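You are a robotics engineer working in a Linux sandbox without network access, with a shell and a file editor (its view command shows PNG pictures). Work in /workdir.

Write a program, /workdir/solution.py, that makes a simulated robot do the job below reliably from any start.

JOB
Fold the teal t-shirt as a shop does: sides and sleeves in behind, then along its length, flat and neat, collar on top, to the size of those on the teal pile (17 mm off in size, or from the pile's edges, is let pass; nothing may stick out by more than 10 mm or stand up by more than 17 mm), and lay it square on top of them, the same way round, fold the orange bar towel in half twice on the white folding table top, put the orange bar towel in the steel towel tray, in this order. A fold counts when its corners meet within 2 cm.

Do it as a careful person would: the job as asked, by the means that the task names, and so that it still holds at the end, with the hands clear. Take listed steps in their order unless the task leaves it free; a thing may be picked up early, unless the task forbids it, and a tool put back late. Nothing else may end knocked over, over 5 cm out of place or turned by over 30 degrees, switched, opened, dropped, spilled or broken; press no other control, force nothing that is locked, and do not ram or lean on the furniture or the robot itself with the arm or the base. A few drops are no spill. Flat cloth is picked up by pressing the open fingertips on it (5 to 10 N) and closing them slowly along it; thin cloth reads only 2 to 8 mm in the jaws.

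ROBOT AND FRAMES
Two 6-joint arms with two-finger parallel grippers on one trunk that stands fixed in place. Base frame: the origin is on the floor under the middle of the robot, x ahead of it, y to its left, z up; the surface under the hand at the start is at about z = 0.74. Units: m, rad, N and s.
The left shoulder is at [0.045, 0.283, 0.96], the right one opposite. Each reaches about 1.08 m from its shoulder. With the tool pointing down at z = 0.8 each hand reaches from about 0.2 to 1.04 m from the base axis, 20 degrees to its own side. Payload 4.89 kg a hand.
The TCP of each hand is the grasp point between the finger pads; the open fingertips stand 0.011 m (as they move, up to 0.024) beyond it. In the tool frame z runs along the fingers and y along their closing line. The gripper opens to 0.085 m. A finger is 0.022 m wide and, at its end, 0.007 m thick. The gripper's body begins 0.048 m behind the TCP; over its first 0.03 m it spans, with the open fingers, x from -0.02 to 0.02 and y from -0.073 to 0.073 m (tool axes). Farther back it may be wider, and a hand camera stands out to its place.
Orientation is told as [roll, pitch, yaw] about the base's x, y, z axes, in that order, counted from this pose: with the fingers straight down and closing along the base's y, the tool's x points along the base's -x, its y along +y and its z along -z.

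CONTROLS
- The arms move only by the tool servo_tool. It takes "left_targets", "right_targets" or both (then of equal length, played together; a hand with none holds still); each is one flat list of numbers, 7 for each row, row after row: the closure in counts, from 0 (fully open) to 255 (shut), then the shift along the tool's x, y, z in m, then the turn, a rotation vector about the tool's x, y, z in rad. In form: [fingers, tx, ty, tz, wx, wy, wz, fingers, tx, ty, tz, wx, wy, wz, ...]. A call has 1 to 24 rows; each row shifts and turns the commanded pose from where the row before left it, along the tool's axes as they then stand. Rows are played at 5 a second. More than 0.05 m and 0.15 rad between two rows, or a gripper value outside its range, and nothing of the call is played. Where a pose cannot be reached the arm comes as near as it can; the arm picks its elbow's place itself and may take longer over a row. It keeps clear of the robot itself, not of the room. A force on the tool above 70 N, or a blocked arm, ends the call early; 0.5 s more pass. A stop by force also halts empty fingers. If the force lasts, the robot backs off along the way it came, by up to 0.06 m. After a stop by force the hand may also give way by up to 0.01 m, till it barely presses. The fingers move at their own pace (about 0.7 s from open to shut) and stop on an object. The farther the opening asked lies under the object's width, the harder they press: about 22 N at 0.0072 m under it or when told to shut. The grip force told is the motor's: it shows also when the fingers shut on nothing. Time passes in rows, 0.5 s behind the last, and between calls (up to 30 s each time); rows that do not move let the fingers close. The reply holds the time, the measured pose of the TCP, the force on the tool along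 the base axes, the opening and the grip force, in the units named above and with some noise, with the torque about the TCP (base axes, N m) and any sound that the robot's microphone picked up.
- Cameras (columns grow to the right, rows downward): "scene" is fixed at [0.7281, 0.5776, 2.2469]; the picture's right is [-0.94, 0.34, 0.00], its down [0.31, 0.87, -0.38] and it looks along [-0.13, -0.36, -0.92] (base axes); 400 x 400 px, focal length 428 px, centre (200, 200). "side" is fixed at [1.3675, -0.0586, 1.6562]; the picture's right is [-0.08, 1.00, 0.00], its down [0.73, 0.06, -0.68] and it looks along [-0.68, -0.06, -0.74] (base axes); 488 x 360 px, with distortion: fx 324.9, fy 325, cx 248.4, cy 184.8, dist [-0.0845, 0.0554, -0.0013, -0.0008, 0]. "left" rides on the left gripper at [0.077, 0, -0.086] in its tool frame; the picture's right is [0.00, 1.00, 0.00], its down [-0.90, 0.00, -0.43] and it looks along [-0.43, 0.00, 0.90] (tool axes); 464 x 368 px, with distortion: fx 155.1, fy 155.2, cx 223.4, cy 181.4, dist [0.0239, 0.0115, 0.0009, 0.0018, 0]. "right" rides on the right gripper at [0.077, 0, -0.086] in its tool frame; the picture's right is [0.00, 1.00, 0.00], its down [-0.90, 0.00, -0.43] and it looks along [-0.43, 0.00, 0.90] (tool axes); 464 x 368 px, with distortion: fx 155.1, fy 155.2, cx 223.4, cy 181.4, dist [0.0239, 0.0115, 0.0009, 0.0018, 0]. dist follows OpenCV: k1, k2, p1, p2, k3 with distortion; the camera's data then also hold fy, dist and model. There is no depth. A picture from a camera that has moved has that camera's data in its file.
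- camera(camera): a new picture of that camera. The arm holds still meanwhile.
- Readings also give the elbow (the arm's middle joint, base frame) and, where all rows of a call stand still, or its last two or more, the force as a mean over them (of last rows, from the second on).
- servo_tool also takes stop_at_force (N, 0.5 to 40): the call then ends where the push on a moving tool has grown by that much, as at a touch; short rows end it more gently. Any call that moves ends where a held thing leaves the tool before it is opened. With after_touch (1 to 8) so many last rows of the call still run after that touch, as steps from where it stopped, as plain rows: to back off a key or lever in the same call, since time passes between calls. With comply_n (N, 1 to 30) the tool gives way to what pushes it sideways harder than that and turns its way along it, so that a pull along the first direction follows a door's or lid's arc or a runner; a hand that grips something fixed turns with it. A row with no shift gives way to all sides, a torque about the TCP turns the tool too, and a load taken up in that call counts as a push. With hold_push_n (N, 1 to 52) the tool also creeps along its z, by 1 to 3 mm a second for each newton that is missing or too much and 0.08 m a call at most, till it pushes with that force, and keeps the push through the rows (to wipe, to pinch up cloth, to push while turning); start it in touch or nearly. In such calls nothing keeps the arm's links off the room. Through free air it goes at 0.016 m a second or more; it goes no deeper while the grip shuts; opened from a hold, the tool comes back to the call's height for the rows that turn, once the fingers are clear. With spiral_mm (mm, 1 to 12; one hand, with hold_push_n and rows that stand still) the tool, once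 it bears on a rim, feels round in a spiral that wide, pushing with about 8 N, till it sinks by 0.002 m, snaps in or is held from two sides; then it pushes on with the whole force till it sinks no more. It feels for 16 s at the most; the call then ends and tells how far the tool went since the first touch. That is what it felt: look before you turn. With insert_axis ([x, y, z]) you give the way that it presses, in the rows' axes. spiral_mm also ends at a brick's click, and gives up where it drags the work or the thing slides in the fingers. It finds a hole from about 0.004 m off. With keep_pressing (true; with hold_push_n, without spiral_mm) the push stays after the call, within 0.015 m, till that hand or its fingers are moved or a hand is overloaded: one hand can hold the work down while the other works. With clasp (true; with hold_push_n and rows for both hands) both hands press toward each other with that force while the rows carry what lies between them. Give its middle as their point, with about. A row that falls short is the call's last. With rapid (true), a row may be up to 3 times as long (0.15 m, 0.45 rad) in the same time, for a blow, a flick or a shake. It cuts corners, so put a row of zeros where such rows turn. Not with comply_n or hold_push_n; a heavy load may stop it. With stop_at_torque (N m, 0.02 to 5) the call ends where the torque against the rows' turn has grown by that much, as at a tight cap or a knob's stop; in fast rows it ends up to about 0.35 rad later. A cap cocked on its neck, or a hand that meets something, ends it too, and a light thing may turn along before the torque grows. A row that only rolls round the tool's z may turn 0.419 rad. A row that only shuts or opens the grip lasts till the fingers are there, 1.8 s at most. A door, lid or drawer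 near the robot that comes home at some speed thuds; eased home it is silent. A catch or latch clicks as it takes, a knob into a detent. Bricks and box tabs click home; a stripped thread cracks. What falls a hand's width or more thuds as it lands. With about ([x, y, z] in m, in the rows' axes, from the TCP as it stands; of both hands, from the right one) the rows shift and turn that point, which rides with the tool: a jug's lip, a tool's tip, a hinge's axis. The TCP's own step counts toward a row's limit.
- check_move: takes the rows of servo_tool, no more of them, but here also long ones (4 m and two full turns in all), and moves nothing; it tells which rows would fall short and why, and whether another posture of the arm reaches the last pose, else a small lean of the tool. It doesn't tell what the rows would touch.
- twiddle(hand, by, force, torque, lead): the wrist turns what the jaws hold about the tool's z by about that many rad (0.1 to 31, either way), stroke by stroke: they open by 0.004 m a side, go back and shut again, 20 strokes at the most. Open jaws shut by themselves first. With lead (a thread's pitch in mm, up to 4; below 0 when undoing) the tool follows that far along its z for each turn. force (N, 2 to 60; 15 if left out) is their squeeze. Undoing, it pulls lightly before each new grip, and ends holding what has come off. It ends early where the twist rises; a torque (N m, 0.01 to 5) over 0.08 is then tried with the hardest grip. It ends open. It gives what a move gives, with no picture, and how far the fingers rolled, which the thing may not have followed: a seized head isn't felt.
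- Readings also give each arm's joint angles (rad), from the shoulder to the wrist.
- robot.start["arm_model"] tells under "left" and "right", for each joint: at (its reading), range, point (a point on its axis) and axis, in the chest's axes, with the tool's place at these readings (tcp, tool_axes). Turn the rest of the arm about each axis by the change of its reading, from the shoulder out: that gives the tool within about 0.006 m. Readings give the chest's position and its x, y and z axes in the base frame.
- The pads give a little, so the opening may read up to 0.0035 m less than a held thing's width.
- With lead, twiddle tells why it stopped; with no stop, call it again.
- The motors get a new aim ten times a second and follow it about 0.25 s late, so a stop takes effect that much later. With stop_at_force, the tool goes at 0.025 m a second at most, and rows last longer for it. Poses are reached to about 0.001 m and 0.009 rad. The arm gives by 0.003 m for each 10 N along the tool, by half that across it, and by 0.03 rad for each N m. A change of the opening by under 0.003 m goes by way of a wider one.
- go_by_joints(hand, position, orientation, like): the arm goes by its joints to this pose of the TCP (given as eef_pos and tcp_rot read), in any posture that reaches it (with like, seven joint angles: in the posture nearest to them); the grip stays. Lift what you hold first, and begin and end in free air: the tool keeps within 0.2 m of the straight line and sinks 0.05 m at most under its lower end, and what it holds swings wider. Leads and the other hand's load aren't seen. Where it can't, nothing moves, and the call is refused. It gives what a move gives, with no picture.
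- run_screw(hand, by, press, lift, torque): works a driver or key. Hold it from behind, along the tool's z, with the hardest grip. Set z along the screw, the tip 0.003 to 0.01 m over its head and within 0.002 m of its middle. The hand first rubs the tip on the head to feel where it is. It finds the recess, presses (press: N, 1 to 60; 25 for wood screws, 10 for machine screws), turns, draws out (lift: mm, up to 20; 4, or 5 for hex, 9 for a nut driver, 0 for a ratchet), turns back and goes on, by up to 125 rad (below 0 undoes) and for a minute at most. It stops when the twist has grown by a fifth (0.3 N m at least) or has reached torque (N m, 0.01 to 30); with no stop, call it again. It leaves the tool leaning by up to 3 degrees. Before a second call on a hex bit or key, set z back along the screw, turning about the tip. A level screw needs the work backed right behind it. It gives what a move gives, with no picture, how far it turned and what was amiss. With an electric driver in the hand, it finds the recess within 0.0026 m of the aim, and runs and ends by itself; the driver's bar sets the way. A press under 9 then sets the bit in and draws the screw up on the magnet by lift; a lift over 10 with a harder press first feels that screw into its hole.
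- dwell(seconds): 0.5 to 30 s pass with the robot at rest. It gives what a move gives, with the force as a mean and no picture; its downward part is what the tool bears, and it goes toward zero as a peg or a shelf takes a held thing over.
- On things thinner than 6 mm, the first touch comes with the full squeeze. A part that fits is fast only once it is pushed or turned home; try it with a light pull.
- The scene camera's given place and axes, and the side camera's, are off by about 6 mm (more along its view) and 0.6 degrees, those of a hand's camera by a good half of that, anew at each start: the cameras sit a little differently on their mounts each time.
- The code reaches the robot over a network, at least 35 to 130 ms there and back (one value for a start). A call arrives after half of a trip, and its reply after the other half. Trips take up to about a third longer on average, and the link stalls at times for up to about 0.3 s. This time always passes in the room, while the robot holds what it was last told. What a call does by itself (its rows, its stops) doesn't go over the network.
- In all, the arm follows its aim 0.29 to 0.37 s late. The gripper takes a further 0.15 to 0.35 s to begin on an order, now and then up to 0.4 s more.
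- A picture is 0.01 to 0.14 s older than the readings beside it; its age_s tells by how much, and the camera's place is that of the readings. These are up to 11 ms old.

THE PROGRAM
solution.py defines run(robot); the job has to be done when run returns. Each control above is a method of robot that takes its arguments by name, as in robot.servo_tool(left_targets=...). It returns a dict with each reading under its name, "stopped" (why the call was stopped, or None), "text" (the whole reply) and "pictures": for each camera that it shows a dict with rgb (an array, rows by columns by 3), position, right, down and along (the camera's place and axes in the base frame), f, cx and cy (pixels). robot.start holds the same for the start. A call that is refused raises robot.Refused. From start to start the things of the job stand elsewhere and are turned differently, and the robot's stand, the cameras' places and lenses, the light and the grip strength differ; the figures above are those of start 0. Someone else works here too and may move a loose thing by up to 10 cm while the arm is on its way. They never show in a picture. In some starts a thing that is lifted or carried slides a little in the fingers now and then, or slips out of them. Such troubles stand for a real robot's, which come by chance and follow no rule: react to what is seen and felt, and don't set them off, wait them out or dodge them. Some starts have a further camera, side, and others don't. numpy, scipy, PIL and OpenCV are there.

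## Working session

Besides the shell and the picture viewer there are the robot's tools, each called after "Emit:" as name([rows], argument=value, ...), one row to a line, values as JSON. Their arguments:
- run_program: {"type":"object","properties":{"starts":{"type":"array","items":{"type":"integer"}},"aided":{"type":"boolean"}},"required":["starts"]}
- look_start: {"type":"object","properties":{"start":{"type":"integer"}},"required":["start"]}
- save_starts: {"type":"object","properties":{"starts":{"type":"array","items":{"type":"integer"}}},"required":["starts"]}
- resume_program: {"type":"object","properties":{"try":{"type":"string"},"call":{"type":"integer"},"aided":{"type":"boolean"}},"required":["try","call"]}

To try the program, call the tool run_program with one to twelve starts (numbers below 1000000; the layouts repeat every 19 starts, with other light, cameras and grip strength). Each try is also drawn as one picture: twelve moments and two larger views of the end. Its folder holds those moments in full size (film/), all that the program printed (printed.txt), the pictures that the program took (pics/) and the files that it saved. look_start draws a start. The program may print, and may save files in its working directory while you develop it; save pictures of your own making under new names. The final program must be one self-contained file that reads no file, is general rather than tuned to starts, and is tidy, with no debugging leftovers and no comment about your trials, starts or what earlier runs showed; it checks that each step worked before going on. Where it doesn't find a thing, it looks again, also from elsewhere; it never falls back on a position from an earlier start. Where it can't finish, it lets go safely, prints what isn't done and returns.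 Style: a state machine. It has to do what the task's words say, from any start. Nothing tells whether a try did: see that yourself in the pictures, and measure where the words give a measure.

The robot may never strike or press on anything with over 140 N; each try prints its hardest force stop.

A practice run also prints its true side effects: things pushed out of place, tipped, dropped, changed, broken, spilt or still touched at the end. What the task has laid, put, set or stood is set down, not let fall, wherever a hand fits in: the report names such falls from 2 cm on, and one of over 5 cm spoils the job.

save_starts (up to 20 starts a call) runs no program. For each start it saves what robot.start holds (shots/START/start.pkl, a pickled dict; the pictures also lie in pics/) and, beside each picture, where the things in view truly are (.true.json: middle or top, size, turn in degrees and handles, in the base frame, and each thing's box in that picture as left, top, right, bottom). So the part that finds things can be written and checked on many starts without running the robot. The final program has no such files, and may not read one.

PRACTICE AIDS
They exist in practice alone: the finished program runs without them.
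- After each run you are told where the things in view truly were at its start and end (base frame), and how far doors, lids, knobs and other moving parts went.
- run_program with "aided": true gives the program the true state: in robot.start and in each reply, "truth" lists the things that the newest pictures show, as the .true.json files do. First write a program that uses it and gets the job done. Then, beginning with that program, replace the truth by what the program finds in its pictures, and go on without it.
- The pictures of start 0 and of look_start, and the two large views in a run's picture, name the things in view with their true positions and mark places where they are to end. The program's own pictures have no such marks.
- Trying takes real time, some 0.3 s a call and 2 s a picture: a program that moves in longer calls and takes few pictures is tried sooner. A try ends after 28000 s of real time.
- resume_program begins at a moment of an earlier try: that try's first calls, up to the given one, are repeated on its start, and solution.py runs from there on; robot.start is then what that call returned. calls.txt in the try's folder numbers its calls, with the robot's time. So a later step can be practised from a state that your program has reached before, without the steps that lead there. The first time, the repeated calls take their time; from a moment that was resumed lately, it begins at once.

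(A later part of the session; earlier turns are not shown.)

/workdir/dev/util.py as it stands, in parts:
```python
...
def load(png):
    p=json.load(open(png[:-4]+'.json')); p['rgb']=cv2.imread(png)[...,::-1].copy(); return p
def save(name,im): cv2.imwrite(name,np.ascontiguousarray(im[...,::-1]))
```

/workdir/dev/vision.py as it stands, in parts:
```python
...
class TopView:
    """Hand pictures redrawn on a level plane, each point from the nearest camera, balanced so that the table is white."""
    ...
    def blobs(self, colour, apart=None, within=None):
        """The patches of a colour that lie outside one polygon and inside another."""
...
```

```bash
cd /workdir; cat dev/vision.py; cat dev/log.py; cat dev/x3.py; cat dev/build.py; cat dev/dryall.sh; cat dev/lg.sh
```

```text
FLAT_SIDE = [(0, 0.1665), (0.261, 0.1665), (0.247, 0.202), (0.338, 0.259), (0.403, 0.148)]
FOLDED_SIDE = [(0, 0.085), (0.428, 0.085)]
NECK = [(0.436, 0.068), (0.448, 0.055), (0.436, 0.03), (0.432, 0)]
PILE_SHAPE = np.array([(-0.103, -0.079), (-0.086, -0.086), (0.069, -0.091), (0.087, -0.087), (0.107, -0.045), (0.096, 0),
                       (0.107, 0.052), (0.088, 0.089), (0.072, 0.092), (-0.087, 0.084), (-0.104, 0.076), (-0.11, 0)])
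PILE_SIZE = np.array([0.229, 0.189])
PILE_TOP = 0.782
TOWEL_SIZE = np.array([0.336, 0.258])
TRAY_RIM = np.array([0.223, 0.183])
RIM_TOP = 0.76
FINGER_ROW = 203


def turning(angle):
    return np.array([direction(angle), leftward(direction(angle))]).T


def box_shape(size, middle=(0, 0)):
    return np.array([(1, -1), (1, 1), (-1, 1), (-1, -1)]) * size / 2 + middle


def shirt_shape(left, right):
    """The shirt's outline from the hem's middle, x toward the collar, given its left and right sides."""
    return np.vstack([np.array(right + NECK[:-1]) * (1, -1), (left + NECK)[::-1]])


def border_shapes(size, width):
    """Four bands along the sides of a box."""
    return [box_shape(size + (width - size) * axis, sign * size / 2 * axis) for axis in np.eye(2) for sign in (1, -1)]


def project(picture, points):
    d = points - np.asarray(picture["position"])
    depth = np.maximum(d @ np.asarray(picture["along"]), 1e-3)
    x, y = d @ np.asarray(picture["right"]) / depth, d @ np.asarray(picture["down"]) / depth
    k1, k2, p1, p2, k3 = picture["dist"] if picture.get("dist") is not None else np.zeros(5)
    r2 = np.minimum(x * x + y * y, 9.0)
    gain = 1 + r2 * (k1 + r2 * (k2 + r2 * k3))
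    x, y = x * gain + 2 * p1 * x * y + p2 * (r2 + 2 * x * x), y * gain + p1 * (r2 + 2 * y * y) + 2 * p2 * x * y
    return picture["f"] * x + picture["cx"] - 0.5, picture.get("fy", picture["f"]) * y + picture["cy"] - 0.5


class Place:
    """A point and a heading on the table."""

    def __init__(self, origin, angle):
        self.origin, self.angle = np.asarray(origin, float), angle
        self.along, self.across = turning(angle).T

    def point(self, along, across):
        return self.origin + along * self.along + across * self.across

    def to_base(self, points):
        return self.origin + points @ turning(self.angle).T

    def to_local(self, points):
        return (points - self.origin) @ turning(self.angle)

    def headings(self, step):
        """Headings round its own, so many degrees apart."""
        return self.angle + np.radians(np.arange(-30, 31, step))

    def halfway(self, place):
        return Place((self.origin + place.origin) / 2, heading(self.along + place.along))

    def agrees(self, place, within):
        return np.linalg.norm(self.origin - place.origin) < within and abs(wrap(self.angle - place.angle)) < 0.15


class Blob:
    """The outline of a patch of colour in the base frame; its edge is the part that the view does not cut off."""

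    def __init__(self, points, in_view=slice(None)):
        moments = cv2.moments(points.astype(np.float32))
        self.points, self.edge, self.area = points, points[in_view], moments["m00"]
        self.whole = len(self.edge) == len(points)
        self.centre = np.array([moments["m10"], moments["m01"]]) / moments["m00"]


def largest(blobs):
    return max(blobs, key=lambda blob: blob.area)


class TopView:
    """Hand pictures redrawn on a level plane, each point from the nearest camera, balanced so that the table is white."""

    def __init__(self, pictures, centre, half, z, pixel=0.001, blind=0):
        self.corner, self.pixel = np.asarray(centre) - half, pixel
        xs, ys = (np.arange(0, 2 * h, pixel) for h in np.broadcast_to(half, 2))
        grid = np.stack(np.broadcast_arrays(xs[None] + self.corner[0], ys[:, None] + self.corner[1], z), -1)
        self.rgb, nearest = np.zeros(grid.shape, np.float32), np.full(grid.shape[:2], np.inf)
        for picture in pictures:
            u, v = (np.clip(c, -9, 9999).astype(np.float32) for c in project(picture, grid))
            seen = (u > 1) & (u < picture["rgb"].shape[1] - 2) & (v > 1) & (v < FINGER_ROW)
            seen &= np.abs(u - picture["cx"]) >= blind
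            rgb = cv2.remap(np.ascontiguousarray(picture["rgb"]), u, v, cv2.INTER_CUBIC).astype(np.float32)
            sample = picture["rgb"][::4, ::4].reshape(-1, 3)
            darkest = sample.min(1)
            white = np.median(sample[darkest >= np.percentile(darkest, 85)], axis=0)
            distance = np.where(seen, np.linalg.norm(grid - picture["position"], axis=-1), np.inf)
            self.rgb[distance < nearest] = rgb[distance < nearest] / np.maximum(white, 1)
            nearest = np.minimum(nearest, distance)
        self.seen = np.isfinite(nearest)

    def area_of(self, polygon):
        corners = np.round((polygon - self.corner) / self.pixel).astype(np.int32)
        return cv2.fillPoly(np.zeros(self.seen.shape, np.uint8), [corners], 1) > 0

    def mask(self, colour):
        red, green, blue = np.moveaxis(self.rgb, -1, 0)
        more, less = (green, red) if colour == "teal" else (red, blue)
        tint = cv2.GaussianBlur((more - less) / (more + less + 0.08), (0, 0), 0.001 / self.pixel)
        strong = tint[tint > 0.17]
        if strong.size * self.pixel ** 2 < 0.002:
            return np.zeros(tint.shape, np.uint8)
        mask = tint > (0.32 if colour == "teal" else 0.4) * np.median(strong)
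        return cv2.morphologyEx(mask.astype(np.uint8), cv2.MORPH_OPEN, np.ones((3, 3), np.uint8))

    def blobs(self, colour, apart=None, within=None):
        """The patches of a colour that lie outside one polygon and inside another."""
        mask = self.mask(colour)
        if apart is not None:
            mask[self.area_of(apart)] = 0
        if within is not None:
            mask[~self.area_of(within)] = 0
        contours = cv2.findContours(mask, cv2.RETR_EXTERNAL, cv2.CHAIN_APPROX_NONE)[0]
        inside = cv2.erode(np.pad(self.seen[1:-1, 1:-1], 1).astype(np.uint8), np.ones((5, 5), np.uint8))
        return [Blob(self.corner + self.pixel * c[:, 0], inside[c[:, 0, 1], c[:, 0, 0]] > 0)
                for c in contours if cv2.contourArea(c) * self.pixel ** 2 > 0.003]

    def search(self, layers, angles):
        """Where polygons, moved and turned together, cover the most of their fields; and how well, from 0 to 1."""
        reach = int(max(np.linalg.norm(polygon, axis=1).max() for _, polygon in layers) / self.pixel) + 2
        best, place = 0.0, None
        for angle in angles:
            score = 0
            for field, polygon in layers:
                corners = np.round(16 * (polygon @ turning(angle).T / self.pixel + reach)).astype(np.int32)
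                stencil = cv2.fillPoly(np.zeros((2 * reach + 1,) * 2, np.float32), [corners], 1, shift=4)
                cover = cv2.filter2D(field.astype(np.float32), -1, stencil / stencil.sum(), borderType=cv2.BORDER_CONSTANT)
                score = score + np.log(np.maximum(cover, 0.02)) / len(layers)
            _, peak, _, at = cv2.minMaxLoc(score)
            if np.exp(peak) > best:
                best, place = np.exp(peak), Place(self.corner + self.pixel * np.array(at), angle)
        return place, best

    def find_pile(self, angles):
        """A teal box of the pile's size with a clear border; its heading is known but for a half turn."""
        teal = self.mask("teal")
        layers = [(teal, band) for band in border_shapes(PILE_SIZE - 0.045, 0.016)]
        layers += [(1 - teal, band) for band in border_shapes(PILE_SIZE + 0.008, 0.016)]
        place, score = self.search(layers, angles)
        return place if score > 0.7 else None

    def fit_pile(self, angles):
        """The pile's top shirt, heading toward its collar."""
        box = self.find_pile(angles)
        blobs = self.blobs("teal", within=box.to_base(box_shape(PILE_SIZE + 0.025))) if box else []
        if not blobs:
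            return None
        blob = largest(blobs)
        points = blob.centre + (blob.points - blob.centre) * np.sqrt(Blob(PILE_SHAPE).area / blob.area)
        return best_fit(points, PILE_SHAPE, (box.angle, box.angle + np.pi))

    def find_tray(self, angles):
        """The dark line of the tray's rim."""
        cloth = cv2.dilate(self.mask("teal") | self.mask("orange"), np.ones((3, 3), np.uint8))
        grey = np.where(self.seen, self.rgb.mean(-1), 0).astype(np.float32)
        dark = cv2.morphologyEx(grey, cv2.MORPH_BLACKHAT, np.ones((int(0.026 / self.pixel) | 1,) * 2, np.uint8))
        dark = np.minimum(dark / 0.35, 1) * (1 - cloth) * self.seen
        place, score = self.search([(dark, band) for band in border_shapes(TRAY_RIM, 0.009)], angles)
        return place if score > 0.12 else None


class Fit(Place):
    """The place and heading at which a shape best matches outline points."""

    def __init__(self, points, shape, angle, origin=None):
        sides = list(zip(shape, np.roll(shape, -1, 0)))
        runs = [np.linspace(a, b, int(np.linalg.norm(b - a) / 0.001) + 2) for a, b in sides]
        normals = np.vstack([np.tile(-leftward(unit(b - a)), (len(run), 1)) for (a, b), run in zip(sides, runs)])
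        tree = cKDTree(np.vstack(runs))
        super().__init__(points.mean(0) - turning(angle) @ tree.data.mean(0) if origin is None else origin, angle)
        for _ in range(25):
            self.local = self.to_local(points)
            distance, nearest = tree.query(self.local)
            normal = normals[nearest]
            miss = ((self.local - tree.data[nearest]) * normal).sum(1)
            weight = 1 / np.hypot(1, distance / 0.006)
            slopes = np.column_stack([normal, self.local[:, 0] * normal[:, 1] - self.local[:, 1] * normal[:, 0]])
            step = np.linalg.lstsq(slopes * weight[:, None], miss * weight, rcond=None)[0]
            super().__init__(self.to_base(step[:2]), self.angle + step[2])
        self.points, self.error = points, distance.mean()
        self.typical, self.worst = np.percentile(distance, (50, 99))

    def edge(self, axis, near, span):
        """The line through the outline where its coordinate axis is about near, over a span of the other one."""
        value, run = self.local[:, axis], self.local[:, 1 - axis]
        chosen = (np.abs(value - near) < 0.04) & (run > min(span)) & (run < max(span))
        if chosen.sum() < 10:
            raise Trouble("an edge is not where it should be")
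        return np.poly1d(np.polyfit(run[chosen], value[chosen], 1))


def best_fit(points, shape, angles):
    return min((Fit(points, shape, angle) for angle in angles), key=lambda fit: fit.error)


import time
T0 = time.time()
LOG = open("log.txt", "w")
V = {}
PICS = [0]


def note(*a):
    print(*a, file=LOG, flush=True)


def show(A, tag, hands=HANDS):
    r = A.reply
    note("  ", tag, "t=%.1f real=%.0f" % (r["time"], time.time() - T0), r["stopped"] or "", *["| %s %s w%.1f f%.0f Fz%.1f" % (h[0], np.round(A.measured(h)[:6], 3).tolist(), 1000 * A.width(h), r[h + "_grip_force"], A.push(h)) for h in hands])


def truth(A, name):
    for o in A.reply.get("truth") or []:
        if o["name"] == name: note("   TRUTH", name[:6], o["centre"], o.get("corners", o.get("yaw")), o.get("top_z", ""))


def spy(cls, name, after=None, before=None):
    real = getattr(cls, name)

    def wrapped(self, *a, **k):
        if before: before(self, *a, **k)
        try:
            out = real(self, *a, **k)
        except Trouble as e:
            if cls is Job: show(self.arms, "TROUBLE %s" % e)
            raise
        if after: after(self, out, *a, **k)
        return out
    setattr(cls, name, wrapped)


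def counted(self, out, camera):
    PICS[0] += 1


def play_note(self, out, paths, **k):
    if not out: show(self, "CUT")


def where(p):
    return "%s %.1f" % (p.origin.round(4), np.degrees(p.angle)) if p else None


def fit_note(f):
    note("   fit", where(f), "err %.4f %.4f" % (f.error, f.worst), "extent", f.local.min(0).round(3), f.local.max(0).round(3))


spy(Arms, "picture", counted)
spy(Arms, "play", play_note)
spy(Fingers, "rub", lambda s, o, hands, *a, **k: show(s.arms, "gathered", hands))
spy(Fingers, "set_openings", lambda s, o, *rows: show(s.arms, "shut" if len(rows) == 1 else "rebite", rows[0]) if not any(rows[-1].values()) else None)
spy(Fingers, "carry", lambda s, o, goals, *a: show(s.arms, "carried", list(goals)))
spy(Fingers, "pat", lambda s, o, hand, *a: show(s.arms, "patted", [hand]))
spy(Eyes, "cloth", lambda s, o, centre, colour, *a: (note("   pics", PICS[0] - 2, PICS[0] - 1), truth(s.arms, "teal t-shirt" if colour == "teal" else "orange bar towel")))
spy(Eyes, "pile", lambda s, o, *a: (note("   pile", where(o)), truth(s.arms, "folded teal t-shirt")))
spy(Eyes, "tray", lambda s, o, *a: (note("   tray", where(o)), truth(s.arms, "steel towel tray")))
spy(Eyes, "cloth_shift", lambda s, o, hands: note("   shift %.4f hoverpics" % o, PICS[0] - len(hands)))
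spy(Eyes, "glance_at_pile", lambda s, o, *a: note("   overpics", where(o), PICS[0] - 1))
spy(Eyes, "glance_at_tray", lambda s, o, *a: note("   traypics", where(o), PICS[0] - 1))
spy(Slope, "__init__", lambda s, o, *a: note("   slope early %.2f short %.2f" % (s.early, s.short)))
AFTER = {"inspect_shirt": lambda s: fit_note(s.shirt), "inspect_towel": lambda s: fit_note(s.towel),
         "inspect_stack": lambda s: note("   stack", s.stack.min(0).round(3), s.stack.max(0).round(3))}
HOOK = [None]


def instrument(state):
    name = state.name.lower()

    def after(s, out):
        AFTER.get(name, lambda s: None)(s)
        if HOOK[0]: HOOK[0](state.name, s)
    spy(Job, name, after, lambda s: note(state.name, "t=%.1f" % s.arms.reply["time"]))


def run(robot):
    V.update(VARIANTS.get(robot.start["left_eef_pos"][0]) or {}); note(V)
    globals().update({k: v for k, v in V.items() if k.isupper()})
    HOOK[0] = robot.hook if type(robot).__name__ == "Mock" else None
    if not globals().get("READY"):
        globals()["READY"] = True
        prepare()
        for state in State:
            if state is not State.DONE: instrument(state)
    job = Job(robot)
    job.work()
    note("END", job.undone, "t=%.1f real=%.0f" % (job.arms.reply["time"], time.time() - T0))


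def prepare():
    pass
import sys,pickle
# usage: build.py exp.py "{start:variant,...}"
V=eval(sys.argv[2])
K={pickle.load(open(f'shots/{s}/start.pkl','rb'))['left_eef_pos'][0]:v for s,v in V.items()}
assert len(K)==len(V)
open('solution.py','w').write(''.join(open(f).read() for f in ['dev/motion.py','dev/vision.py','dev/job.py','dev/log.py',sys.argv[1]])+'\n\nVARIANTS = %r\n'%K)
print(list(V))
#!/bin/bash
# dry-runs solution.py for two lists of starts in parallel
for k in 0 1; do (d=/tmp/dry$k; mkdir -p $d; cd $d; ln -sfn /workdir/dev dev; ln -sfn /workdir/shots shots; cp /workdir/solution.py .; OMP_NUM_THREADS=1 OPENBLAS_NUM_THREADS=1 python dev/dry.py "($1)[$k::2]" > out.txt 2>&1) & done; wait; cat /tmp/dry0/out.txt /tmp/dry1/out.txt
#!/bin/bash
# usage: lg.sh RUN START : compact log
sed -e 's/\[[^]]*\] w/w/g' -e 's/ real=[0-9]*//' runs/$1_start$2/log.txt | grep -v "gathered\|pics \|TRUTH folded\|TRUTH steel" | cut -c1-${3:-170}
```

```bash
cd /workdir; cat dev/x4.py; cat dev/v4.txt; cat dev/vw.py; cat dev/sk.py; cat dev/cs.py; ls runs | tail -40
```

```text
ROUND = [0]


def snap(self, hand):
    self.arms.picture(hand); note("   grippics", PICS[0] - 1)


def dump_shirt(self):
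    hand = self.near
    ROUND[0] = 0
    xy = self.look_at
    self.fingers.hover({hand: (xy, 0.0)}, 0.05, np.array([1.0, 0]))
    self.fingers.pinch([hand], Bite(0.05, 0.002, 6, 0.001, 0.03))
    to = self.pile.origin + 0.06 * unit(self.pile.origin - self.tray.origin)
    self.arms.go({hand: [pose(xy, 1.1, 0, 0), pose(to, 1.1, 0, 0), pose(to, 0.9, 0, 0)]})
    self.fingers.let_go([hand], 0.03)
    self.shirt_laid = self.towel_begun = True
    return self.look(State.INSPECT_TOWEL, self.towel_at, 0.38)


def lower_finger_pose(edge, way, yaw, s, z, lean, width):
    """pose whose lower (outer) finger's pad tip is at s, z"""
    return pose(edge + way * (s - width / 2 * np.cos(lean)), TABLE + z + width / 2 * np.sin(lean), yaw, width, lean * way, firm=1)


def x_lift(self):
    hand, far, towel, A, F = self.near, self.far, self.towel, self.arms, self.fingers
    method = V["m"][ROUND[0]]; note("  METHOD", method); kind, p = method[0], method[1:]
    self.crease = way = towel.along * np.sign(towel.along @ self.crease)
    edge = towel.origin + way * (TOWEL_SIZE[0] / 4 + 0.002)
    yaw = closing_yaw(way, SIDE[hand] * np.pi / 2)
    any_bite = lambda opening: Bite(opening, 0.007, 4, 0.001, 0.03)
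    self.carry_lean = 0; A.park([far])
    if kind in ("narrow", "deepen"):
        opening, inner = p[:2]
        spots = {hand: (edge + way * (opening / 2 - inner), yaw)}
        F.hover(spots, opening, way, 0.1)
        F.lower([hand], TABLE + 0.007); F.rub({hand: 0.016}, 4, -way); snap(self, hand)
        F.shut([hand], QUARTER_TOWEL_BITE); snap(self, hand)
        if kind == "deepen":
            deeper, lean = p[2:]
            A.go({hand: [lower_finger_pose(edge, way, yaw, -0.016, 0.015, 0.3, 0), lower_finger_pose(edge, way, yaw, -0.014, 0.02, lean, 0)]}, 0.02)
            A.go({hand: [lower_finger_pose(edge, way, yaw, -0.014, 0.02, lean, w) for w in (0.01, 0.02, 0.02, 0.02, 0.02)]}); snap(self, hand)
            s, z = -0.014 - deeper * np.sin(lean), 0.02 - deeper * np.cos(lean)
            A.go({hand: [lower_finger_pose(edge, way, yaw, s, z, lean, 0.02)]}, 0.005)
            A.go({hand: [lower_finger_pose(edge, way, yaw, s, z, lean, w) for w in (0.014, 0.01, 0.008)]})
            F.shut([hand], QUARTER_TOWEL_BITE); snap(self, hand)
    elif kind == "pleat":
        opening, inside, self.carry_lean = p
        yaw = closing_yaw(leftward(way), 0)
        spots = {hand: (edge - way * inside, yaw)}
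        F.hover(spots, opening, way)
        F.lower([hand], TABLE + 0.007); F.rub({hand: 0.016}, 4, 0 * way); snap(self, hand)
        F.shut([hand], any_bite(opening)); snap(self, hand)
    elif kind == "under":
        deep, lean = p
        A.park()
        side = towel.across * np.sign(towel.across[1]) * SIDE[far]
        fyaw = closing_yaw(way, -SIDE[far] * np.pi / 2); yaw = closing_yaw(way, -SIDE[hand] * np.pi / 2)
        fspot = edge + side * 0.054
        F.hover({far: (fspot + way * (0.02 - 0.029), fyaw)}, 0.04, way, 0.1)
        F.lower([far], TABLE + 0.007); F.rub({far: 0.016}, 4, -way); F.shut([far], QUARTER_TOWEL_BITE)
        A.go({far: [pose(fspot - 0.02 * way + 0.004 * side, TABLE + 0.04, fyaw, 0, 0.3 * way + 0.35 * side)]}, 0.02)
        mid = edge - 0.004 * side
        at = lambda s, z, w: lower_finger_pose(mid, way, yaw, s, z, lean, w)
        high = at(0.025, 0.12, 0.04); high[FIRM] = 0
        A.go({hand: [high, at(0.025, 0.03, 0.04), at(0.02, 0.008, 0.04)]}); snap(self, hand)
        A.go({hand: [at(-deep, 0.008, 0.04)]}, 0.01); snap(self, hand)
        A.go({far: [A.changed(far, 0.008 * np.append(way, 0) - 0.018 * UP)]}, 0.01)
        F.let_go([far], 0.02, 0.01 * way); A.park([far])
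        A.go({hand: [at(-deep, 0.008, w) for w in (0.03, 0.022, 0.014, 0.01, 0.008)]})
        F.shut([hand], QUARTER_TOWEL_BITE); snap(self, hand)
    F.taken, F.way = {hand: (edge - 0.014 * way, yaw)}, way
    c = self.carry_lean
    F.carry({hand: [pose(edge - s * way, TABLE + z, yaw, 0, k * c * way) for s, z, k in ((0.032, 0.045, 0.6), (0.052, 0.08, 1), (0.092, 0.19, 1))]}, 0.025)
    snap(self, hand)
    return State.LAY_TOWEL


def x_lay(self):
    hand, A, F = self.near, self.arms, self.fingers
    yaw, way, c = F.taken[hand][1], self.crease, self.carry_lean
    ROUND[0] += 1
    last = ROUND[0] == len(V["m"])
    if last:
        turn = wrap(self.tray.angle - self.towel.angle, np.pi)
        if abs(yaw + turn) > 2.3:
            turn -= np.pi * np.sign(turn)
        origin = self.tray.origin
    else:
        turn, origin = 0, np.array([0.58, 0.035 * SIDE[self.far]])
        F.carry({hand: [A.at[hand] + pose((-0.05, 0.25 * SIDE[hand]), 0, -0.8 * np.sign(yaw), 0)]})
    way = turning(turn) @ way
    path = [(-0.14, 0.19, 1), (-0.14, 0.145, 1), (-0.08, 0.135, 1), (0.03, 0.04, 1), (0.06, 0.025, 0.5)]
    F.carry({hand: [pose(origin + s * way, TABLE + z, yaw + turn, 0, k * c * way) for s, z, k in path]}, 0.025)
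    if V["m"][ROUND[0] - 1][0] == "pleat":
        A.go({hand: [pose(origin + 0.07 * way, TABLE + 0.007 + 0.003 * last, yaw + turn, 0, firm=1)]}, 0.011)
        F.set_openings({hand: 0.016}); F.rub({hand: 0.05}, 2, 0 * way)
        F.let_go([hand], 0.05)
    else:
        F.let_go([hand], 0.035)
    self.crease, self.towel_laid = way, last
    return State.INSPECT_TRAY if last else self.look(State.INSPECT_TOWEL, origin, 0.25)


def prepare():
    Job.inspect_shirt, Job.lift_towel, Job.lay_towel = dump_shirt, x_lift, x_lay
    del AFTER["inspect_shirt"]
{**{s:{'m':[('narrow',0.04,0.029),('narrow',0.036,0.025),('narrow',0.044,0.033)]} for s in (25,13,19)}, **{s:{'m':[('pleat',0.04,0.012,0.6),('pleat',0.05,0.012,0.6),('pleat',0.04,0.012,0.3)]} for s in (24,14,32)}, **{s:{'m':[('deepen',0.04,0.029,0.012,0.7),('deepen',0.036,0.025,0.014,0.8),('deepen',0.04,0.029,0.012,0.7)]} for s in (7,36,35)}, **{s:{'m':[('under',0.03,0.7),('under',0.035,0.7),('under',0.03,0.7)]} for s in (22,34,16)}}
"""vw.py RUN starts what [out]: what = list of (STATE, k[, j]) -> k-th look logged in that state; drawn from above"""
import sys,glob,re; sys.path.insert(0,'dev')
from tmpl import *
def looks(run,s):
    L=open(f'runs/{run}_start{s}/log.txt').read().split('\n'); F=[f for f in sorted(glob.glob(f'runs/{run}_start{s}/pics/*.png')) if '/000_' not in f]
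    out=[]; prev=state=None
    for i,l in enumerate(L):
        if re.match(r'^[A-Z_]+ t=',l): prev,state=state,l.split()[0]
        if l.strip().startswith('pics'):
            a,b=map(int,l.split()[1:3]); fit=next((x for x in L[i+1:i+3] if x.strip().startswith('fit')),None)
            if fit: m=re.match(r'\s*fit \[(.*?)\] (\S+)',fit); fit=(np.array(m[1].split(),float),np.radians(float(m[2])))
            out.append(dict(state=state,prev=prev,files=(F[a],F[b]),fit=fit))
    return out
def tile(run,s,name,k,j=0,res=0.001):
    T=truth(s%19); LL=[l for l in looks(run,s) if l['state']==name or (l['prev']==name and l['state'].startswith('INSPECT'))]
    if name in ('INSPECT_STACK','INSPECT_TRAY'): LL=[l for l in LL if l['state']==name]
    size={'INSPECT_STACK':(0.15,0.13),'INSPECT_TRAY':(0.15,0.13),'FOLD_TOWEL_TWICE':(0.12,0.1),'FOLD_TOWEL_ONCE':(0.19,0.1),'SLIDE_TOWEL':(0.19,0.16),'FOLD_FIRST_SIDE':(0.25,0.28),'FIND_THINGS':(0.25,0.28)}.get(name,(0.25,0.13))
    try: l=LL[k]
    except IndexError: return np.zeros((len(np.arange(size[0],-size[0],-res)),len(np.arange(-size[1],size[1],res)),3),np.uint8)
    box=None; z=0.745
    if name=='INSPECT_STACK': p=T['folded teal t-shirt']; c=p['centre'][:2]; a=np.radians(p['yaw']+90); box=(0.1145,0.0945); z=0.796
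    elif name=='INSPECT_TRAY': p=T['towel tray']; c=p['top'][:2]; a=np.radians(p['yaw'])
    elif l['fit'] is None: c=np.array(load(l['files'][0])['position'][:2]); a=0
    else:
        c,a=l['fit']
        if 'TOWEL' not in name: c=c+0.22*np.array([np.cos(a),np.sin(a)])
    u=np.array([np.cos(a),np.sin(a)])
    im,ok=warp(load(l['files'][j]),np.array(c),u,-size[0],size[0],size[1],z,res); im=np.ascontiguousarray(im.clip(0,255).astype(np.uint8))
    if box:
        q=lambda s,t:(int((t+size[1])/res),int((size[0]-s)/res)); cv2.rectangle(im,q(box[0],-box[1]),q(-box[0],box[1]),(255,0,0),1)
    cv2.putText(im,str(s),(4,16),0,0.6,(255,0,0),2); return im
if __name__=='__main__':
    run=sys.argv[1]; S=eval(sys.argv[2]); rows=[]; per=int(sys.argv[4]) if len(sys.argv)>4 else 6
    for w in sys.argv[3].split(','):
        p=w.split(':'); ims=[tile(run,s,p[0],int(p[1]) if len(p)>1 else 0,int(p[2]) if len(p)>2 else 0,float(p[3]) if len(p)>3 else 0.001) for s in S]
        while len(ims)%per: ims.append(ims[0]*0)
        rows+=[np.hstack(ims[i:i+per]) for i in range(0,len(ims),per)]
    W=max(r.shape[1] for r in rows); save('dev/o.png',np.vstack([np.pad(r,((0,0),(0,W-r.shape[1]),(0,0))) for r in rows]))
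"""sk.py RUN starts: pose of the print and outline of each stack in the true pile's frame (mm; +right = near-hand side)"""
import sys; sys.path.insert(0,'dev')
from vw import *
def measure(run,s,k=-1):
    T=truth(s%19); LL=[l for l in looks(run,s) if 'STACK' in l['state'] and l['state']!='STACK_SHIRT']
    if not LL: return None
    p=T['folded teal t-shirt']; c=np.array(p['centre'][:2]); a=np.radians(p['yaw']+90); u=np.array([np.cos(a),np.sin(a)]); res=0.0005; R=[]; ims=[]
    for f in LL[k]['files']:
        im,ok=warp(load(f),c,u,-0.16,0.16,0.14,0.797,res); im=im.clip(0,255); ims.append(im)
        w=np.median(im.reshape(-1,3)[im.reshape(-1,3).min(1)>np.percentile(im.min(2),85)],axis=0); n=im/w
        t=cv2.GaussianBlur((n[...,1]-n[...,0])/(n[...,1]+n[...,0]+0.08),(0,0),1.5); m=(t>0.4*np.median(t[t>0.17])).astype(np.uint8)
        C=max(cv2.findContours(m,cv2.RETR_EXTERNAL,cv2.CHAIN_APPROX_NONE)[0],key=cv2.contourArea); full=cv2.drawContours(m*0,[C],-1,1,-1)
        g=n[...,0]*cv2.erode(full,np.ones((41,41),np.uint8)); hi=np.percentile(g[g>0],99.5); lo=np.median(g[g>0]); L=g>(0.45*hi+0.55*lo)
        ys,xs=np.nonzero(L); X=xs*res-0.14; Y=0.16-ys*res
        cx,cy=X.mean(),Y.mean()
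        best=max(np.radians(np.arange(-12,12,0.25)),key=lambda th:(np.histogram((Y-cy)*np.cos(th)+(X-cx)*np.sin(th),bins=np.arange(-.08,.08,.001))[0]**2).sum())
        P=C[:,0]; PX=P[:,0]*res-0.14; PY=0.16-P[:,1]*res
        def side(y0,y1): q=PX[(PY>y0)&(PY<y1)]; return q.min(),q.max()
        e=np.percentile(PY,3)
        R.append([cx,cy,np.degrees(best)/1000,*side(0.03,0.1),*side(e+0.015,e+0.04),PY.min(),PY.max()])
    return 1000*np.mean(R,0),ims
if __name__=='__main__':
    for run,S in zip(sys.argv[1::2],sys.argv[2::2]):
        for s in eval(S):
            r=measure(run,s)
            if r is None: continue
            r=r[0]; L=open(f'runs/{run}_start{s}/log.txt').read(); sl=re.findall(r'slope early (\S+) short (\S+)',L); tz=re.findall(r'TRUTH teal.* (0\.\d+)\n',L)
            print(run,'%4d L%2d'%(s,s%19),'print x%5.1f y%5.1f cw%5.1f | collar %4.0f %4.0f w%4.0f c%4.0f| fold %4.0f %4.0f w%4.0f c%4.0f| len %4.0f %4.0f %4.0f'%(*r[:5],r[4]-r[3],(r[4]+r[3])/2,*r[5:7],r[6]-r[5],(r[6]+r[5])/2,*r[7:],r[8]-r[7]),*(sl[-1] if sl else ''),*tz[-1:],L.split('\n')[0][:90] if run>'013' else '')
import sys,re,numpy as np
run=sys.argv[1]
for s in eval(sys.argv[2]):
    L=open(f'runs/{run}_start{s}/log.txt').read().split('\n')
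    P=[l for l in L if 'TRUTH folded' in l and '0.771]' in l]; 
    if not P: continue
    m=re.search(r'\[(.*?)\] (\S+)',P[-1]); c=np.array(eval(m[1]))[:2]; a=np.radians(float(m[2])+90); R=np.array([[np.cos(a),np.sin(a)],[-np.sin(a),np.cos(a)]])
    T=[l for l in L if 'TRUTH teal' in l]; t=T[-1]; C=np.array(eval(re.search(r'(\[\[.*\]\])',t)[1])); q=(C[:,:2]-c)@R.T*1000
    top=q[q[:,0]>0]; bot=q[q[:,0]<0]
    st=[l for l in L if l.strip().startswith('stack')]
    strip=[l for l in L if l.strip().startswith('fit')][2]
    print(s,'collar',top[np.argsort(top[:,1])].round().astype(int).tolist(),'w %.0f'%np.ptp(top[:,1]),'fold',bot[np.argsort(bot[:,1])].round().astype(int).tolist(),'w %.0f'%np.ptp(bot[:,1]),t.split()[-1],st[-1].strip(),strip.split('extent')[1])
010_start6
010_start7
010_start9
011_start0
011_start1
011_start10
011_start14
011_start16
011_start17
011_start2
011_start3
011_start4
011_start5
011_start6
011_start7
012_start16
014_start19
014_start20
014_start22
014_start23
014_start24
014_start25
014_start27
014_start30
014_start32
014_start34
014_start35
014_start36
015_start13
015_start14
015_start16
015_start19
015_start22
015_start24
015_start25
015_start32
015_start34
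015_start35
015_start36
015_start7
```

```bash
cd /workdir; python dev/vw.py 014 "[19,27,25,32,23,20,22,36,34,35,30,24]" INSPECT_STACK:-1:0:0.0008 4; python dev/sk.py 014 "[19,27,25,32,23,20,22,36,34,35,30,24]"; bash dev/lg.sh 014 20 | head -60
```

```text
014   19 L 0 print x 12.2 y  2.2 cw  4.0 | collar  -86  107 w 194 c  11| fold  -84   85 w 169 c   1| len -119  121  240 0.08 0.00 {'PEEL': 0.0}
014   27 L 8 print x  6.4 y -1.5 cw  1.6 | collar  -86  101 w 187 c   8| fold  -83   90 w 173 c   3| len -126  120  247 0.04 0.00 {'PEEL': 0.0}
014   25 L 6 print x  3.7 y -8.0 cw -1.2 | collar -101  104 w 206 c   1| fold  -81   90 w 170 c   5| len -121  117  238 0.06 0.00 {'PEEL': 0.0}
014   32 L13 print x  8.2 y -6.4 cw  0.2 | collar  -89   96 w 186 c   3| fold  -81   86 w 167 c   3| len -113  116  229 0.08 0.06 {'PEEL': 0.0}
014   23 L 4 print x -4.7 y -9.3 cw  0.5 | collar  -91   91 w 182 c   0| fold  -94   78 w 172 c  -8| len -129  115  244 0.00 0.00 {'PEEL': 0.0}
014   20 L 1 print x  1.0 y  3.0 cw -0.5 | collar -100  101 w 201 c   0| fold  -82   81 w 163 c  -1| len -114  116  230 0.00 0.00 {'PEEL': 0.0}
014   22 L 3 print x 11.0 y -1.5 cw  4.9 | collar  -89  101 w 190 c   6| fold  -87   85 w 172 c  -1| len -116  121  237 0.08 0.01 {'PEEL': 0.15}
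014   36 L17 print x 11.9 y -1.6 cw  1.8 | collar  -87  102 w 189 c   8| fold  -79   84 w 163 c   3| len -126  124  250 0.03 0.00 {'PEEL': 0.15}
014   34 L15 print x 12.5 y-13.0 cw  4.2 | collar  -85  104 w 190 c  10| fold  -85   85 w 170 c  -0| len -126  117  243 0.05 0.00 {'PEEL': 0.15}
014   35 L16 print x  9.0 y-12.4 cw  2.9 | collar  -89  100 w 189 c   6| fold  -79   84 w 163 c   3| len -113  118  230 0.08 0.06 {'PEEL': 0.15}
014   30 L11 print x  5.9 y -9.4 cw -1.9 | collar  -89   94 w 182 c   2| fold  -76   80 w 156 c   2| len -126  115  241 0.00 0.00 {'PEEL': 0.15}
014   24 L 5 print x  3.1 y -5.4 cw  0.2 | collar  -89   96 w 185 c   4| fold  -85   83 w 168 c  -1| len -117  115  232 0.00 0.00 {'PEEL': 0.15}
{'PEEL': 0.0}
FIND_THINGS t=0.0
INSPECT_SHIRT t=9.6
   fit [ 0.4302 -0.07  ] 5.1 err 0.0042 0.0063 extent [ 0.004 -0.252] [0.441 0.251]
FOLD_FIRST_SIDE t=22.7
   shut t=44.5  | l w6.7 f3 Fz5.7 | r w5.3 f5 Fz5.9
   rebite t=51.1  | l w4.0 f8 Fz2.3 | r w3.9 f19 Fz1.2
   rebite t=52.7  | l w3.4 f25 Fz2.5
   carried t=56.3  | r w3.9 f19 Fz0.0 | l w3.4 f25 Fz-0.5
INSPECT_SHIRT t=60.5
   fit [ 0.4263 -0.0164] 5.4 err 0.0037 0.0115 extent [ 0.    -0.253] [0.439 0.085]
FOLD_SECOND_SIDE t=81.2
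   TROUBLE the cloth is no longer where it was t=90.4  | l w37.4 f0 Fz0.2 | r w38.0 f0 Fz0.4
RECOVER t=90.4
FIND_THINGS t=95.5
INSPECT_SHIRT t=105.3
   fit [ 0.4263 -0.0163] 5.5 err 0.0036 0.0111 extent [ 0.    -0.254] [0.439 0.085]
FOLD_SECOND_SIDE t=119.3
   TROUBLE the cloth is no longer where it was t=129.1  | l w37.7 f0 Fz-0.1 | r w38.3 f0 Fz0.9
RECOVER t=129.1
FIND_THINGS t=134.4
INSPECT_SHIRT t=144.8
   fit [ 0.4265 -0.0162] 5.5 err 0.0037 0.0115 extent [ 0.001 -0.254] [0.439 0.086]
FOLD_SECOND_SIDE t=156.9
   shut t=177.7  | l w7.5 f4 Fz7.2 | r w6.3 f4 Fz5.9
   rebite t=184.5  | l w4.1 f6 Fz3.0 | r w3.6 f25 Fz3.1
   rebite t=186.8  | l w3.3 f19 Fz2.1
   carried t=191.5  | r w3.6 f25 Fz0.4 | l w3.3 f19 Fz0.0
INSPECT_SHIRT t=195.5
   fit [ 0.4205 -0.0235] 6.3 err 0.0017 0.0082 extent [-0.006 -0.089] [0.451 0.09 ]
LIFT_STRIP t=207.8
   pile [ 0.5787 -0.3722] -9.9
   shut t=238.8  | l w6.9 f16 Fz7.4 | r w6.9 f15 Fz7.3
   carried t=241.7  | r w6.4 f15 Fz-0.7 | l w6.4 f15 Fz-1.0
LAY_SHIRT t=241.7
   slope early 0.00 short 0.00
   carried t=245.3  | l w5.9 f14 Fz-0.7 | r w6.4 f15 Fz0.0
   carried t=248.9  | l w5.9 f14 Fz-0.5 | r w6.4 f15 Fz-0.3
INSPECT_STACK t=252.1
   stack [-0.104 -0.101] [0.117 0.102]
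PAT_STACK t=264.6
   patted t=297.3  | r w85.3 f0 Fz0.4
INSPECT_STACK t=297.3
   stack [-0.112 -0.101] [0.119 0.102]
INSPECT_TOWEL t=306.6
   fit [0.6187 0.4133] 8.0 err 0.0024 0.0080 extent [-0.17  -0.131] [0.171 0.129]
SLIDE_TOWEL t=319.6
INSPECT_TOWEL t=334.5
   fit [0.6296 0.0869] 7.3 err 0.0012 0.0028 extent [-0.169 -0.131] [0.168 0.131]
FOLD_TOWEL_ONCE t=342.9
   shut t=363.2  | l w2.8 f7 Fz5.9 | r w2.8 f6 Fz5.2
   rebite t=365.2  | l w2.7 f24 Fz0.6 | r w2.5 f25 Fz0.1
   carried t=369.2  | r w2.5 f25 Fz0.2 | l w2.7 f25 Fz-0.3
INSPECT_TOWEL t=373.2
   fit [0.6364 0.0379] 8.2 err 0.0017 0.0071 extent [-0.175 -0.068] [0.177 0.067]
FOLD_TOWEL_TWICE t=385.5
   shut t=401.6  | r w3.3 f25 Fz5.7
   carried t=402.8  | r w3.3 f25 Fz0.8
   shut t=405.9  | l w4.5 f25 Fz0.7
   carried t=410.0  | r w3.3 f25 Fz0.6 | l w4.5 f25 Fz0.6
```

View /workdir/dev/o.png

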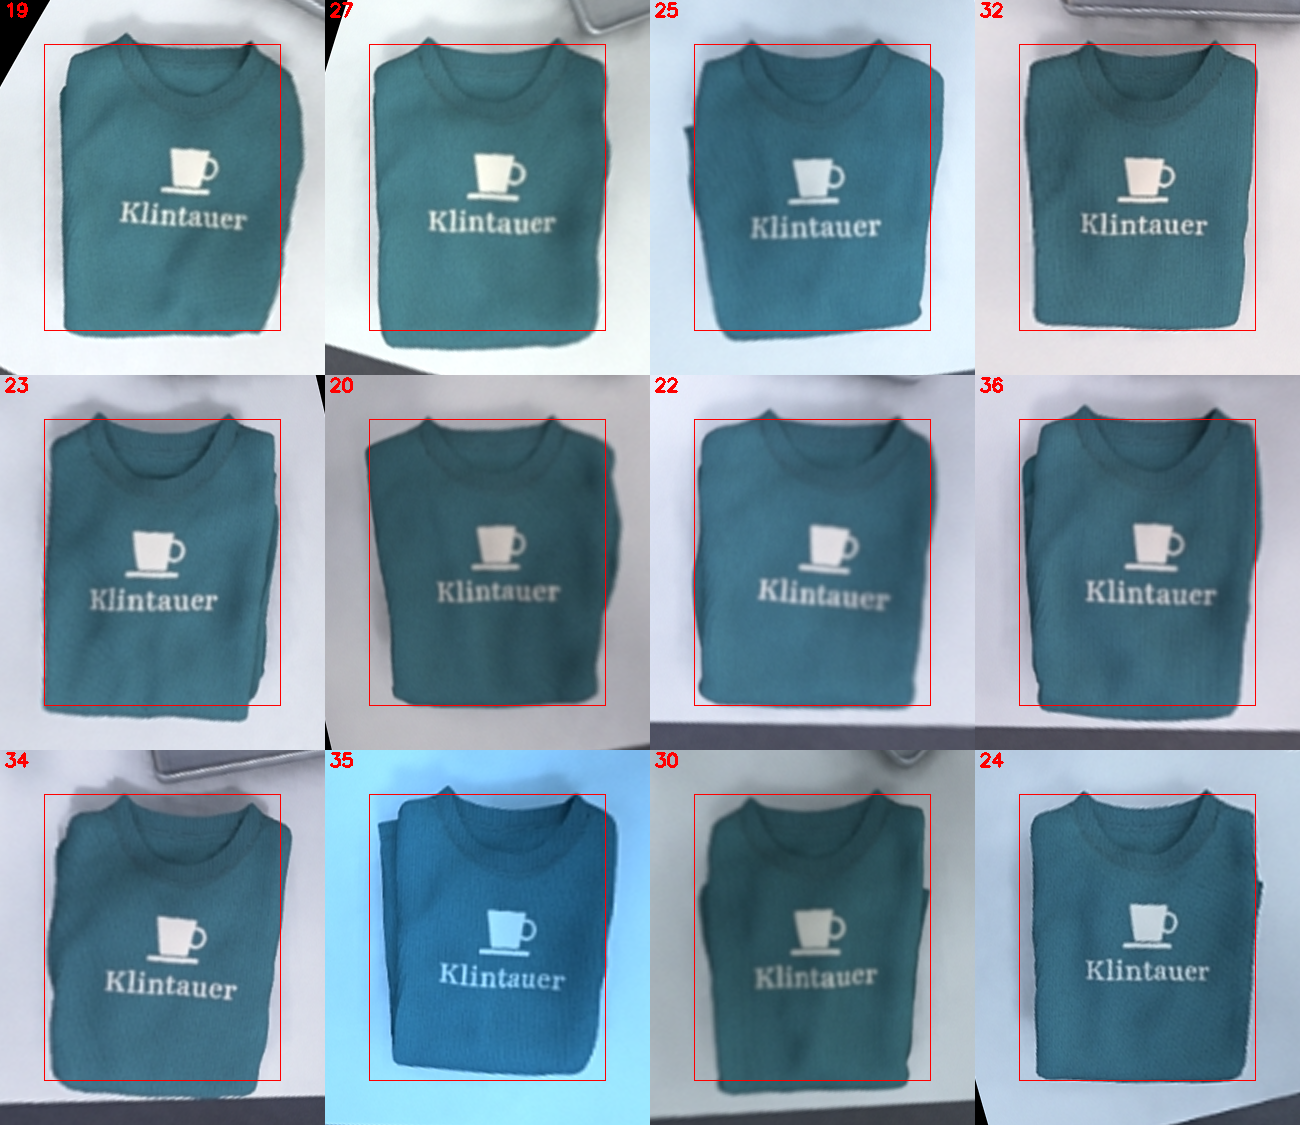

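```bash
cd /workdir; grep -h "shift" runs/014_start*/log.txt | awk '{print $2}' | sort -n | tail -22 | tr '\n' ' '; echo; for s in 19 27 25 32 23 20 22 36 34 35 30 24; do echo $s $(grep "shift" runs/014_start$s/log.txt | awk '{print $2}'); done; grep -n "shift\|pics" runs/014_start20/log.txt | head -20; ls runs/014_start20/pics | head -60; cat dev/tmpl.py | head -60; cat dev/util.py
```

```text
0.0058 0.0062 0.0063 0.0063 0.0064 0.0064 0.0065 0.0066 0.0066 0.0066 0.0069 0.0069 0.0071 0.0071 0.0072 0.0080 0.0081 0.0082 0.0092 0.0104 0.0477 0.0509 
19 0.0023 0.0047 0.0071 0.0040 0.0028 0.0104 0.0063
27 0.0051 0.0066 0.0017 0.0053 0.0063 0.0040 0.0064
25 0.0017 0.0023 0.0020 0.0039 0.0035 0.0057 0.0020
32 0.0033 0.0030 0.0044 0.0012 0.0040 0.0069 0.0039
23 0.0049 0.0048 0.0043 0.0052 0.0034 0.0080 0.0058
20 0.0032 0.0477 0.0509 0.0062 0.0072 0.0014 0.0017 0.0082 0.0081
22 0.0034 0.0015 0.0043 0.0022 0.0023 0.0069 0.0042
36 0.0035 0.0043 0.0071 0.0028 0.0020 0.0056 0.0046
34 0.0017 0.0027 0.0043 0.0031 0.0042 0.0066 0.0029
35 0.0039 0.0023 0.0048 0.0015 0.0028 0.0092 0.0066
30 0.0021 0.0039 0.0046 0.0011 0.0051 0.0065 0.0049 0.0051
24 0.0022 0.0040 0.0039 0.0058 0.0046 0.0048 0.0064
4:   pics 4 5
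7:   shift 0.0032 hoverpics 6
14:   pics 10 11
17:   shift 0.0477 hoverpics 12
22:   pics 18 19
25:   shift 0.0509 hoverpics 20
30:   pics 26 27
33:   shift 0.0062 hoverpics 28
40:   pics 30 31
44:   shift 0.0072 hoverpics 34
51:   overpics [ 0.5924 -0.3705] -9.6 36
54:   pics 37 38
59:   pics 39 40
62:   pics 41 42
65:   shift 0.0014 hoverpics 43
67:   pics 44 45
70:   shift 0.0017 hoverpics 46
76:   pics 48 49
79:   shift 0.0082 hoverpics 50
86:   pics 52 53
000_left.json
000_left.png
000_right.json
000_right.png
000_scene.json
000_scene.png
000_side.json
000_side.png
002_left.json
002_left.png
003_right.json
003_right.png
006_left.json
006_left.png
007_right.json
007_right.png
011_right.json
011_right.png
014_right.json
014_right.png
018_right.json
018_right.png
019_left.json
019_left.png
035_right.json
035_right.png
038_right.json
038_right.png
040_right.json
040_right.png
043_right.json
043_right.png
047_right.json
047_right.png
048_left.json
048_left.png
052_left.json
052_left.png
053_right.json
053_right.png
056_left.json
056_left.png
057_right.json
057_right.png
061_right.json
061_right.png
063_right.json
063_right.png
068_right.json
068_right.png
069_left.json
069_left.png
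073_left.json
073_left.png
074_right.json
074_right.png
076_left.json
076_left.png
077_right.json
077_right.png
import sys; sys.path.insert(0,'dev')
from util import *
def truth(s):
    T={}
    for c in ('side','scene','left','right'):
        for o in json.load(open(f'shots/{s}/pics/000_{c}.true.json'))['things']:
            k=o['name']
            if k=='folded teal t-shirt' and o['centre'][2]<0.76: k='low'
            T[k]=o
    import os
    if os.path.exists(f'/workdir/runs/009_start{190+s%19}/truth.json'): T={**json.load(open(f'/workdir/runs/009_start{190+s%19}/truth.json')),**T}
    return T
def warp(p,org,u,s0,s1,w,z,res):
    v=np.array([u[1],-u[0]])
    S,Tt=np.meshgrid(np.arange(s1,s0,-res),np.arange(-w,w,res),indexing='ij')
    P=np.concatenate([org+S[...,None]*u+Tt[...,None]*v,np.full(S.shape+(1,),z)],-1)
    a,b=project(p,P); a=np.nan_to_num(a,nan=-10).astype(np.float32); b=np.nan_to_num(b,nan=-10).astype(np.float32)
    im=cv2.remap(p['rgb'],a-0.5,b-0.5,cv2.INTER_CUBIC).astype(float)
    ok=(a>2)&(a<462)&(b>2)&(b<208)
    return im,ok
if __name__=='__main__':
    acc=0;n=0;acc2=0;n2=0
    for s in range(19):
        T=truth(s); d=pickle.load(open(f'shots/{s}/start.pkl','rb'))
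        C=np.array(T['teal t-shirt']['corners'])[:,:2]; hem=C[2:].mean(0); u=C[:2].mean(0)-hem; u/=np.linalg.norm(u)
        for h in('left','right'):
            im,ok=warp(d['pictures'][h],hem,u,-0.03,0.48,0.29,0.742,0.0006)
            acc=acc+im*ok[...,None]; n=n+ok[...,None]
        if 'folded teal t-shirt' in T:
            p=T['folded teal t-shirt']; a=np.radians(p['yaw']-90); pu=-np.array([np.cos(a),np.sin(a)])
            for h in('left','right'):
                if abs(d[h+'_eef_pos'][1]-p['centre'][1])>0.3: continue
                im,ok=warp(d['pictures'][h],np.array(p['centre'][:2]),pu,-0.255,0.255,0.16,0.776,0.0006)
                acc2=acc2+im*ok[...,None]; n2=n2+ok[...,None]
    A=(acc/np.maximum(n,1)).astype(np.uint8); B=(acc2/np.maximum(n2,1)).astype(np.uint8)
    f=A.astype(float); m=((f[...,1]-f[...,0])/(f[...,1]+f[...,0]+1)>0.13).astype(np.uint8)
    m=cv2.morphologyEx(m,cv2.MORPH_OPEN,np.ones((3,3)))
    c=max(cv2.findContours(m,cv2.RETR_EXTERNAL,cv2.CHAIN_APPROX_NONE)[0],key=cv2.contourArea)
    ap=cv2.approxPolyDP(c,2.5,True)[:,0]
    print(np.round(np.c_[0.48-ap[:,1]*0.0006,-0.29+ap[:,0]*0.0006],4))
    H=min(A.shape[0],B.shape[0])
    save('dev/o.png',np.hstack([grid(A,-0.48,-0.29,0.0006)[:H],grid(B,-0.255,-0.16,0.0006)[:H]]))
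import numpy as np, cv2, pickle, json
def project(p, P):
    d=P-np.asarray(p['position'])
    x=d@np.asarray(p['right']); y=d@np.asarray(p['down']); z=d@np.asarray(p['along'])
    z=np.where(z>1e-3,z,np.nan)
    x=x/z;y=y/z
    if p.get('dist') is not None:
        k1,k2,p1,p2,k3=p['dist']; r2=x*x+y*y
        g=1+k1*r2+k2*r2*r2+k3*r2**3
        x,y=x*g+2*p1*x*y+p2*(r2+2*x*x), y*g+p1*(r2+2*y*y)+2*p2*x*y
    return p['f']*x+p['cx'], p.get('fy',p['f'])*y+p['cy']
def ortho(p,x0,x1,y0,y1,z=0.742,res=0.001):
    # rows: x increasing downward ; cols: y increasing to right
    xs=np.arange(x0,x1,res); ys=np.arange(y0,y1,res)
    X,Y=np.meshgrid(xs,ys,indexing='ij')
    u,v=project(p,np.stack([X,Y,np.full_like(X,z)],-1))
    u=np.nan_to_num(u,nan=-10); v=np.nan_to_num(v,nan=-10)
    return cv2.remap(p['rgb'],(u-0.5).astype(np.float32),(v-0.5).astype(np.float32),cv2.INTER_CUBIC)
def grid(im,x0,y0,res=0.001,step=0.05):
    im=im.copy()
    H,W=im.shape[:2]
    ov=im.copy()
    for k in range(int(np.ceil(x0/step)),int((x0+H*res)/step)+1):
        r=int(round((k*step-x0)/res)); cv2.line(ov,(0,r),(W,r),(255,0,0),1); cv2.putText(im,f'{k*step:.2f}',(2,r-2),0,0.35,(255,0,0),1);cv2.putText(ov,f'{k*step:.2f}',(2,r-2),0,0.35,(255,0,0),1)
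    for k in range(int(np.ceil(y0/step)),int((y0+W*res)/step)+1):
        c=int(round((k*step-y0)/res)); cv2.line(ov,(c,0),(c,H),(255,0,0),1); cv2.putText(im,f'{k*step:.2f}',(c+2,10),0,0.35,(255,0,0),1);cv2.putText(ov,f'{k*step:.2f}',(c+2,10),0,0.35,(255,0,0),1)
    return cv2.addWeighted(im,0.75,ov,0.25,0)
def load(png):
    p=json.load(open(png[:-4]+'.json')); p['rgb']=cv2.imread(png)[...,::-1].copy(); return p
def save(name,im): cv2.imwrite(name,np.ascontiguousarray(im[...,::-1]))
```

```bash
cd /workdir; cat > /tmp/a.py <<'E'
import sys; sys.path.insert(0,'dev')
from util import *
exec(open('dev/motion.py').read()+open('dev/vision.py').read())
R='runs/014_start20/pics/'
rows=[]
for a,b in (('047_right','048_left'),('068_right','069_left')):
    P=[load(R+a+'.png'),load(R+b+'.png')]
    v=TopView(P,(0.65,-0.07),0.4,0.745,0.002)
    im=(v.rgb*230).clip(0,255).astype(np.uint8).copy()
    for bl in v.blobs('teal'):
        for p in bl.edge:
            q=((p-v.corner)/0.002).round().astype(int); im[q[1],q[0]]=(255,0,0)
    rows.append(np.hstack([np.pad(P[0]['rgb'],((0,32),(0,0),(0,0))),np.pad(P[1]['rgb'],((0,32),(0,0),(0,0))),im[::-1][:400]]))
save('dev/o.png',np.vstack(rows))
E
python /tmp/a.py
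```

```text
(no output)
```

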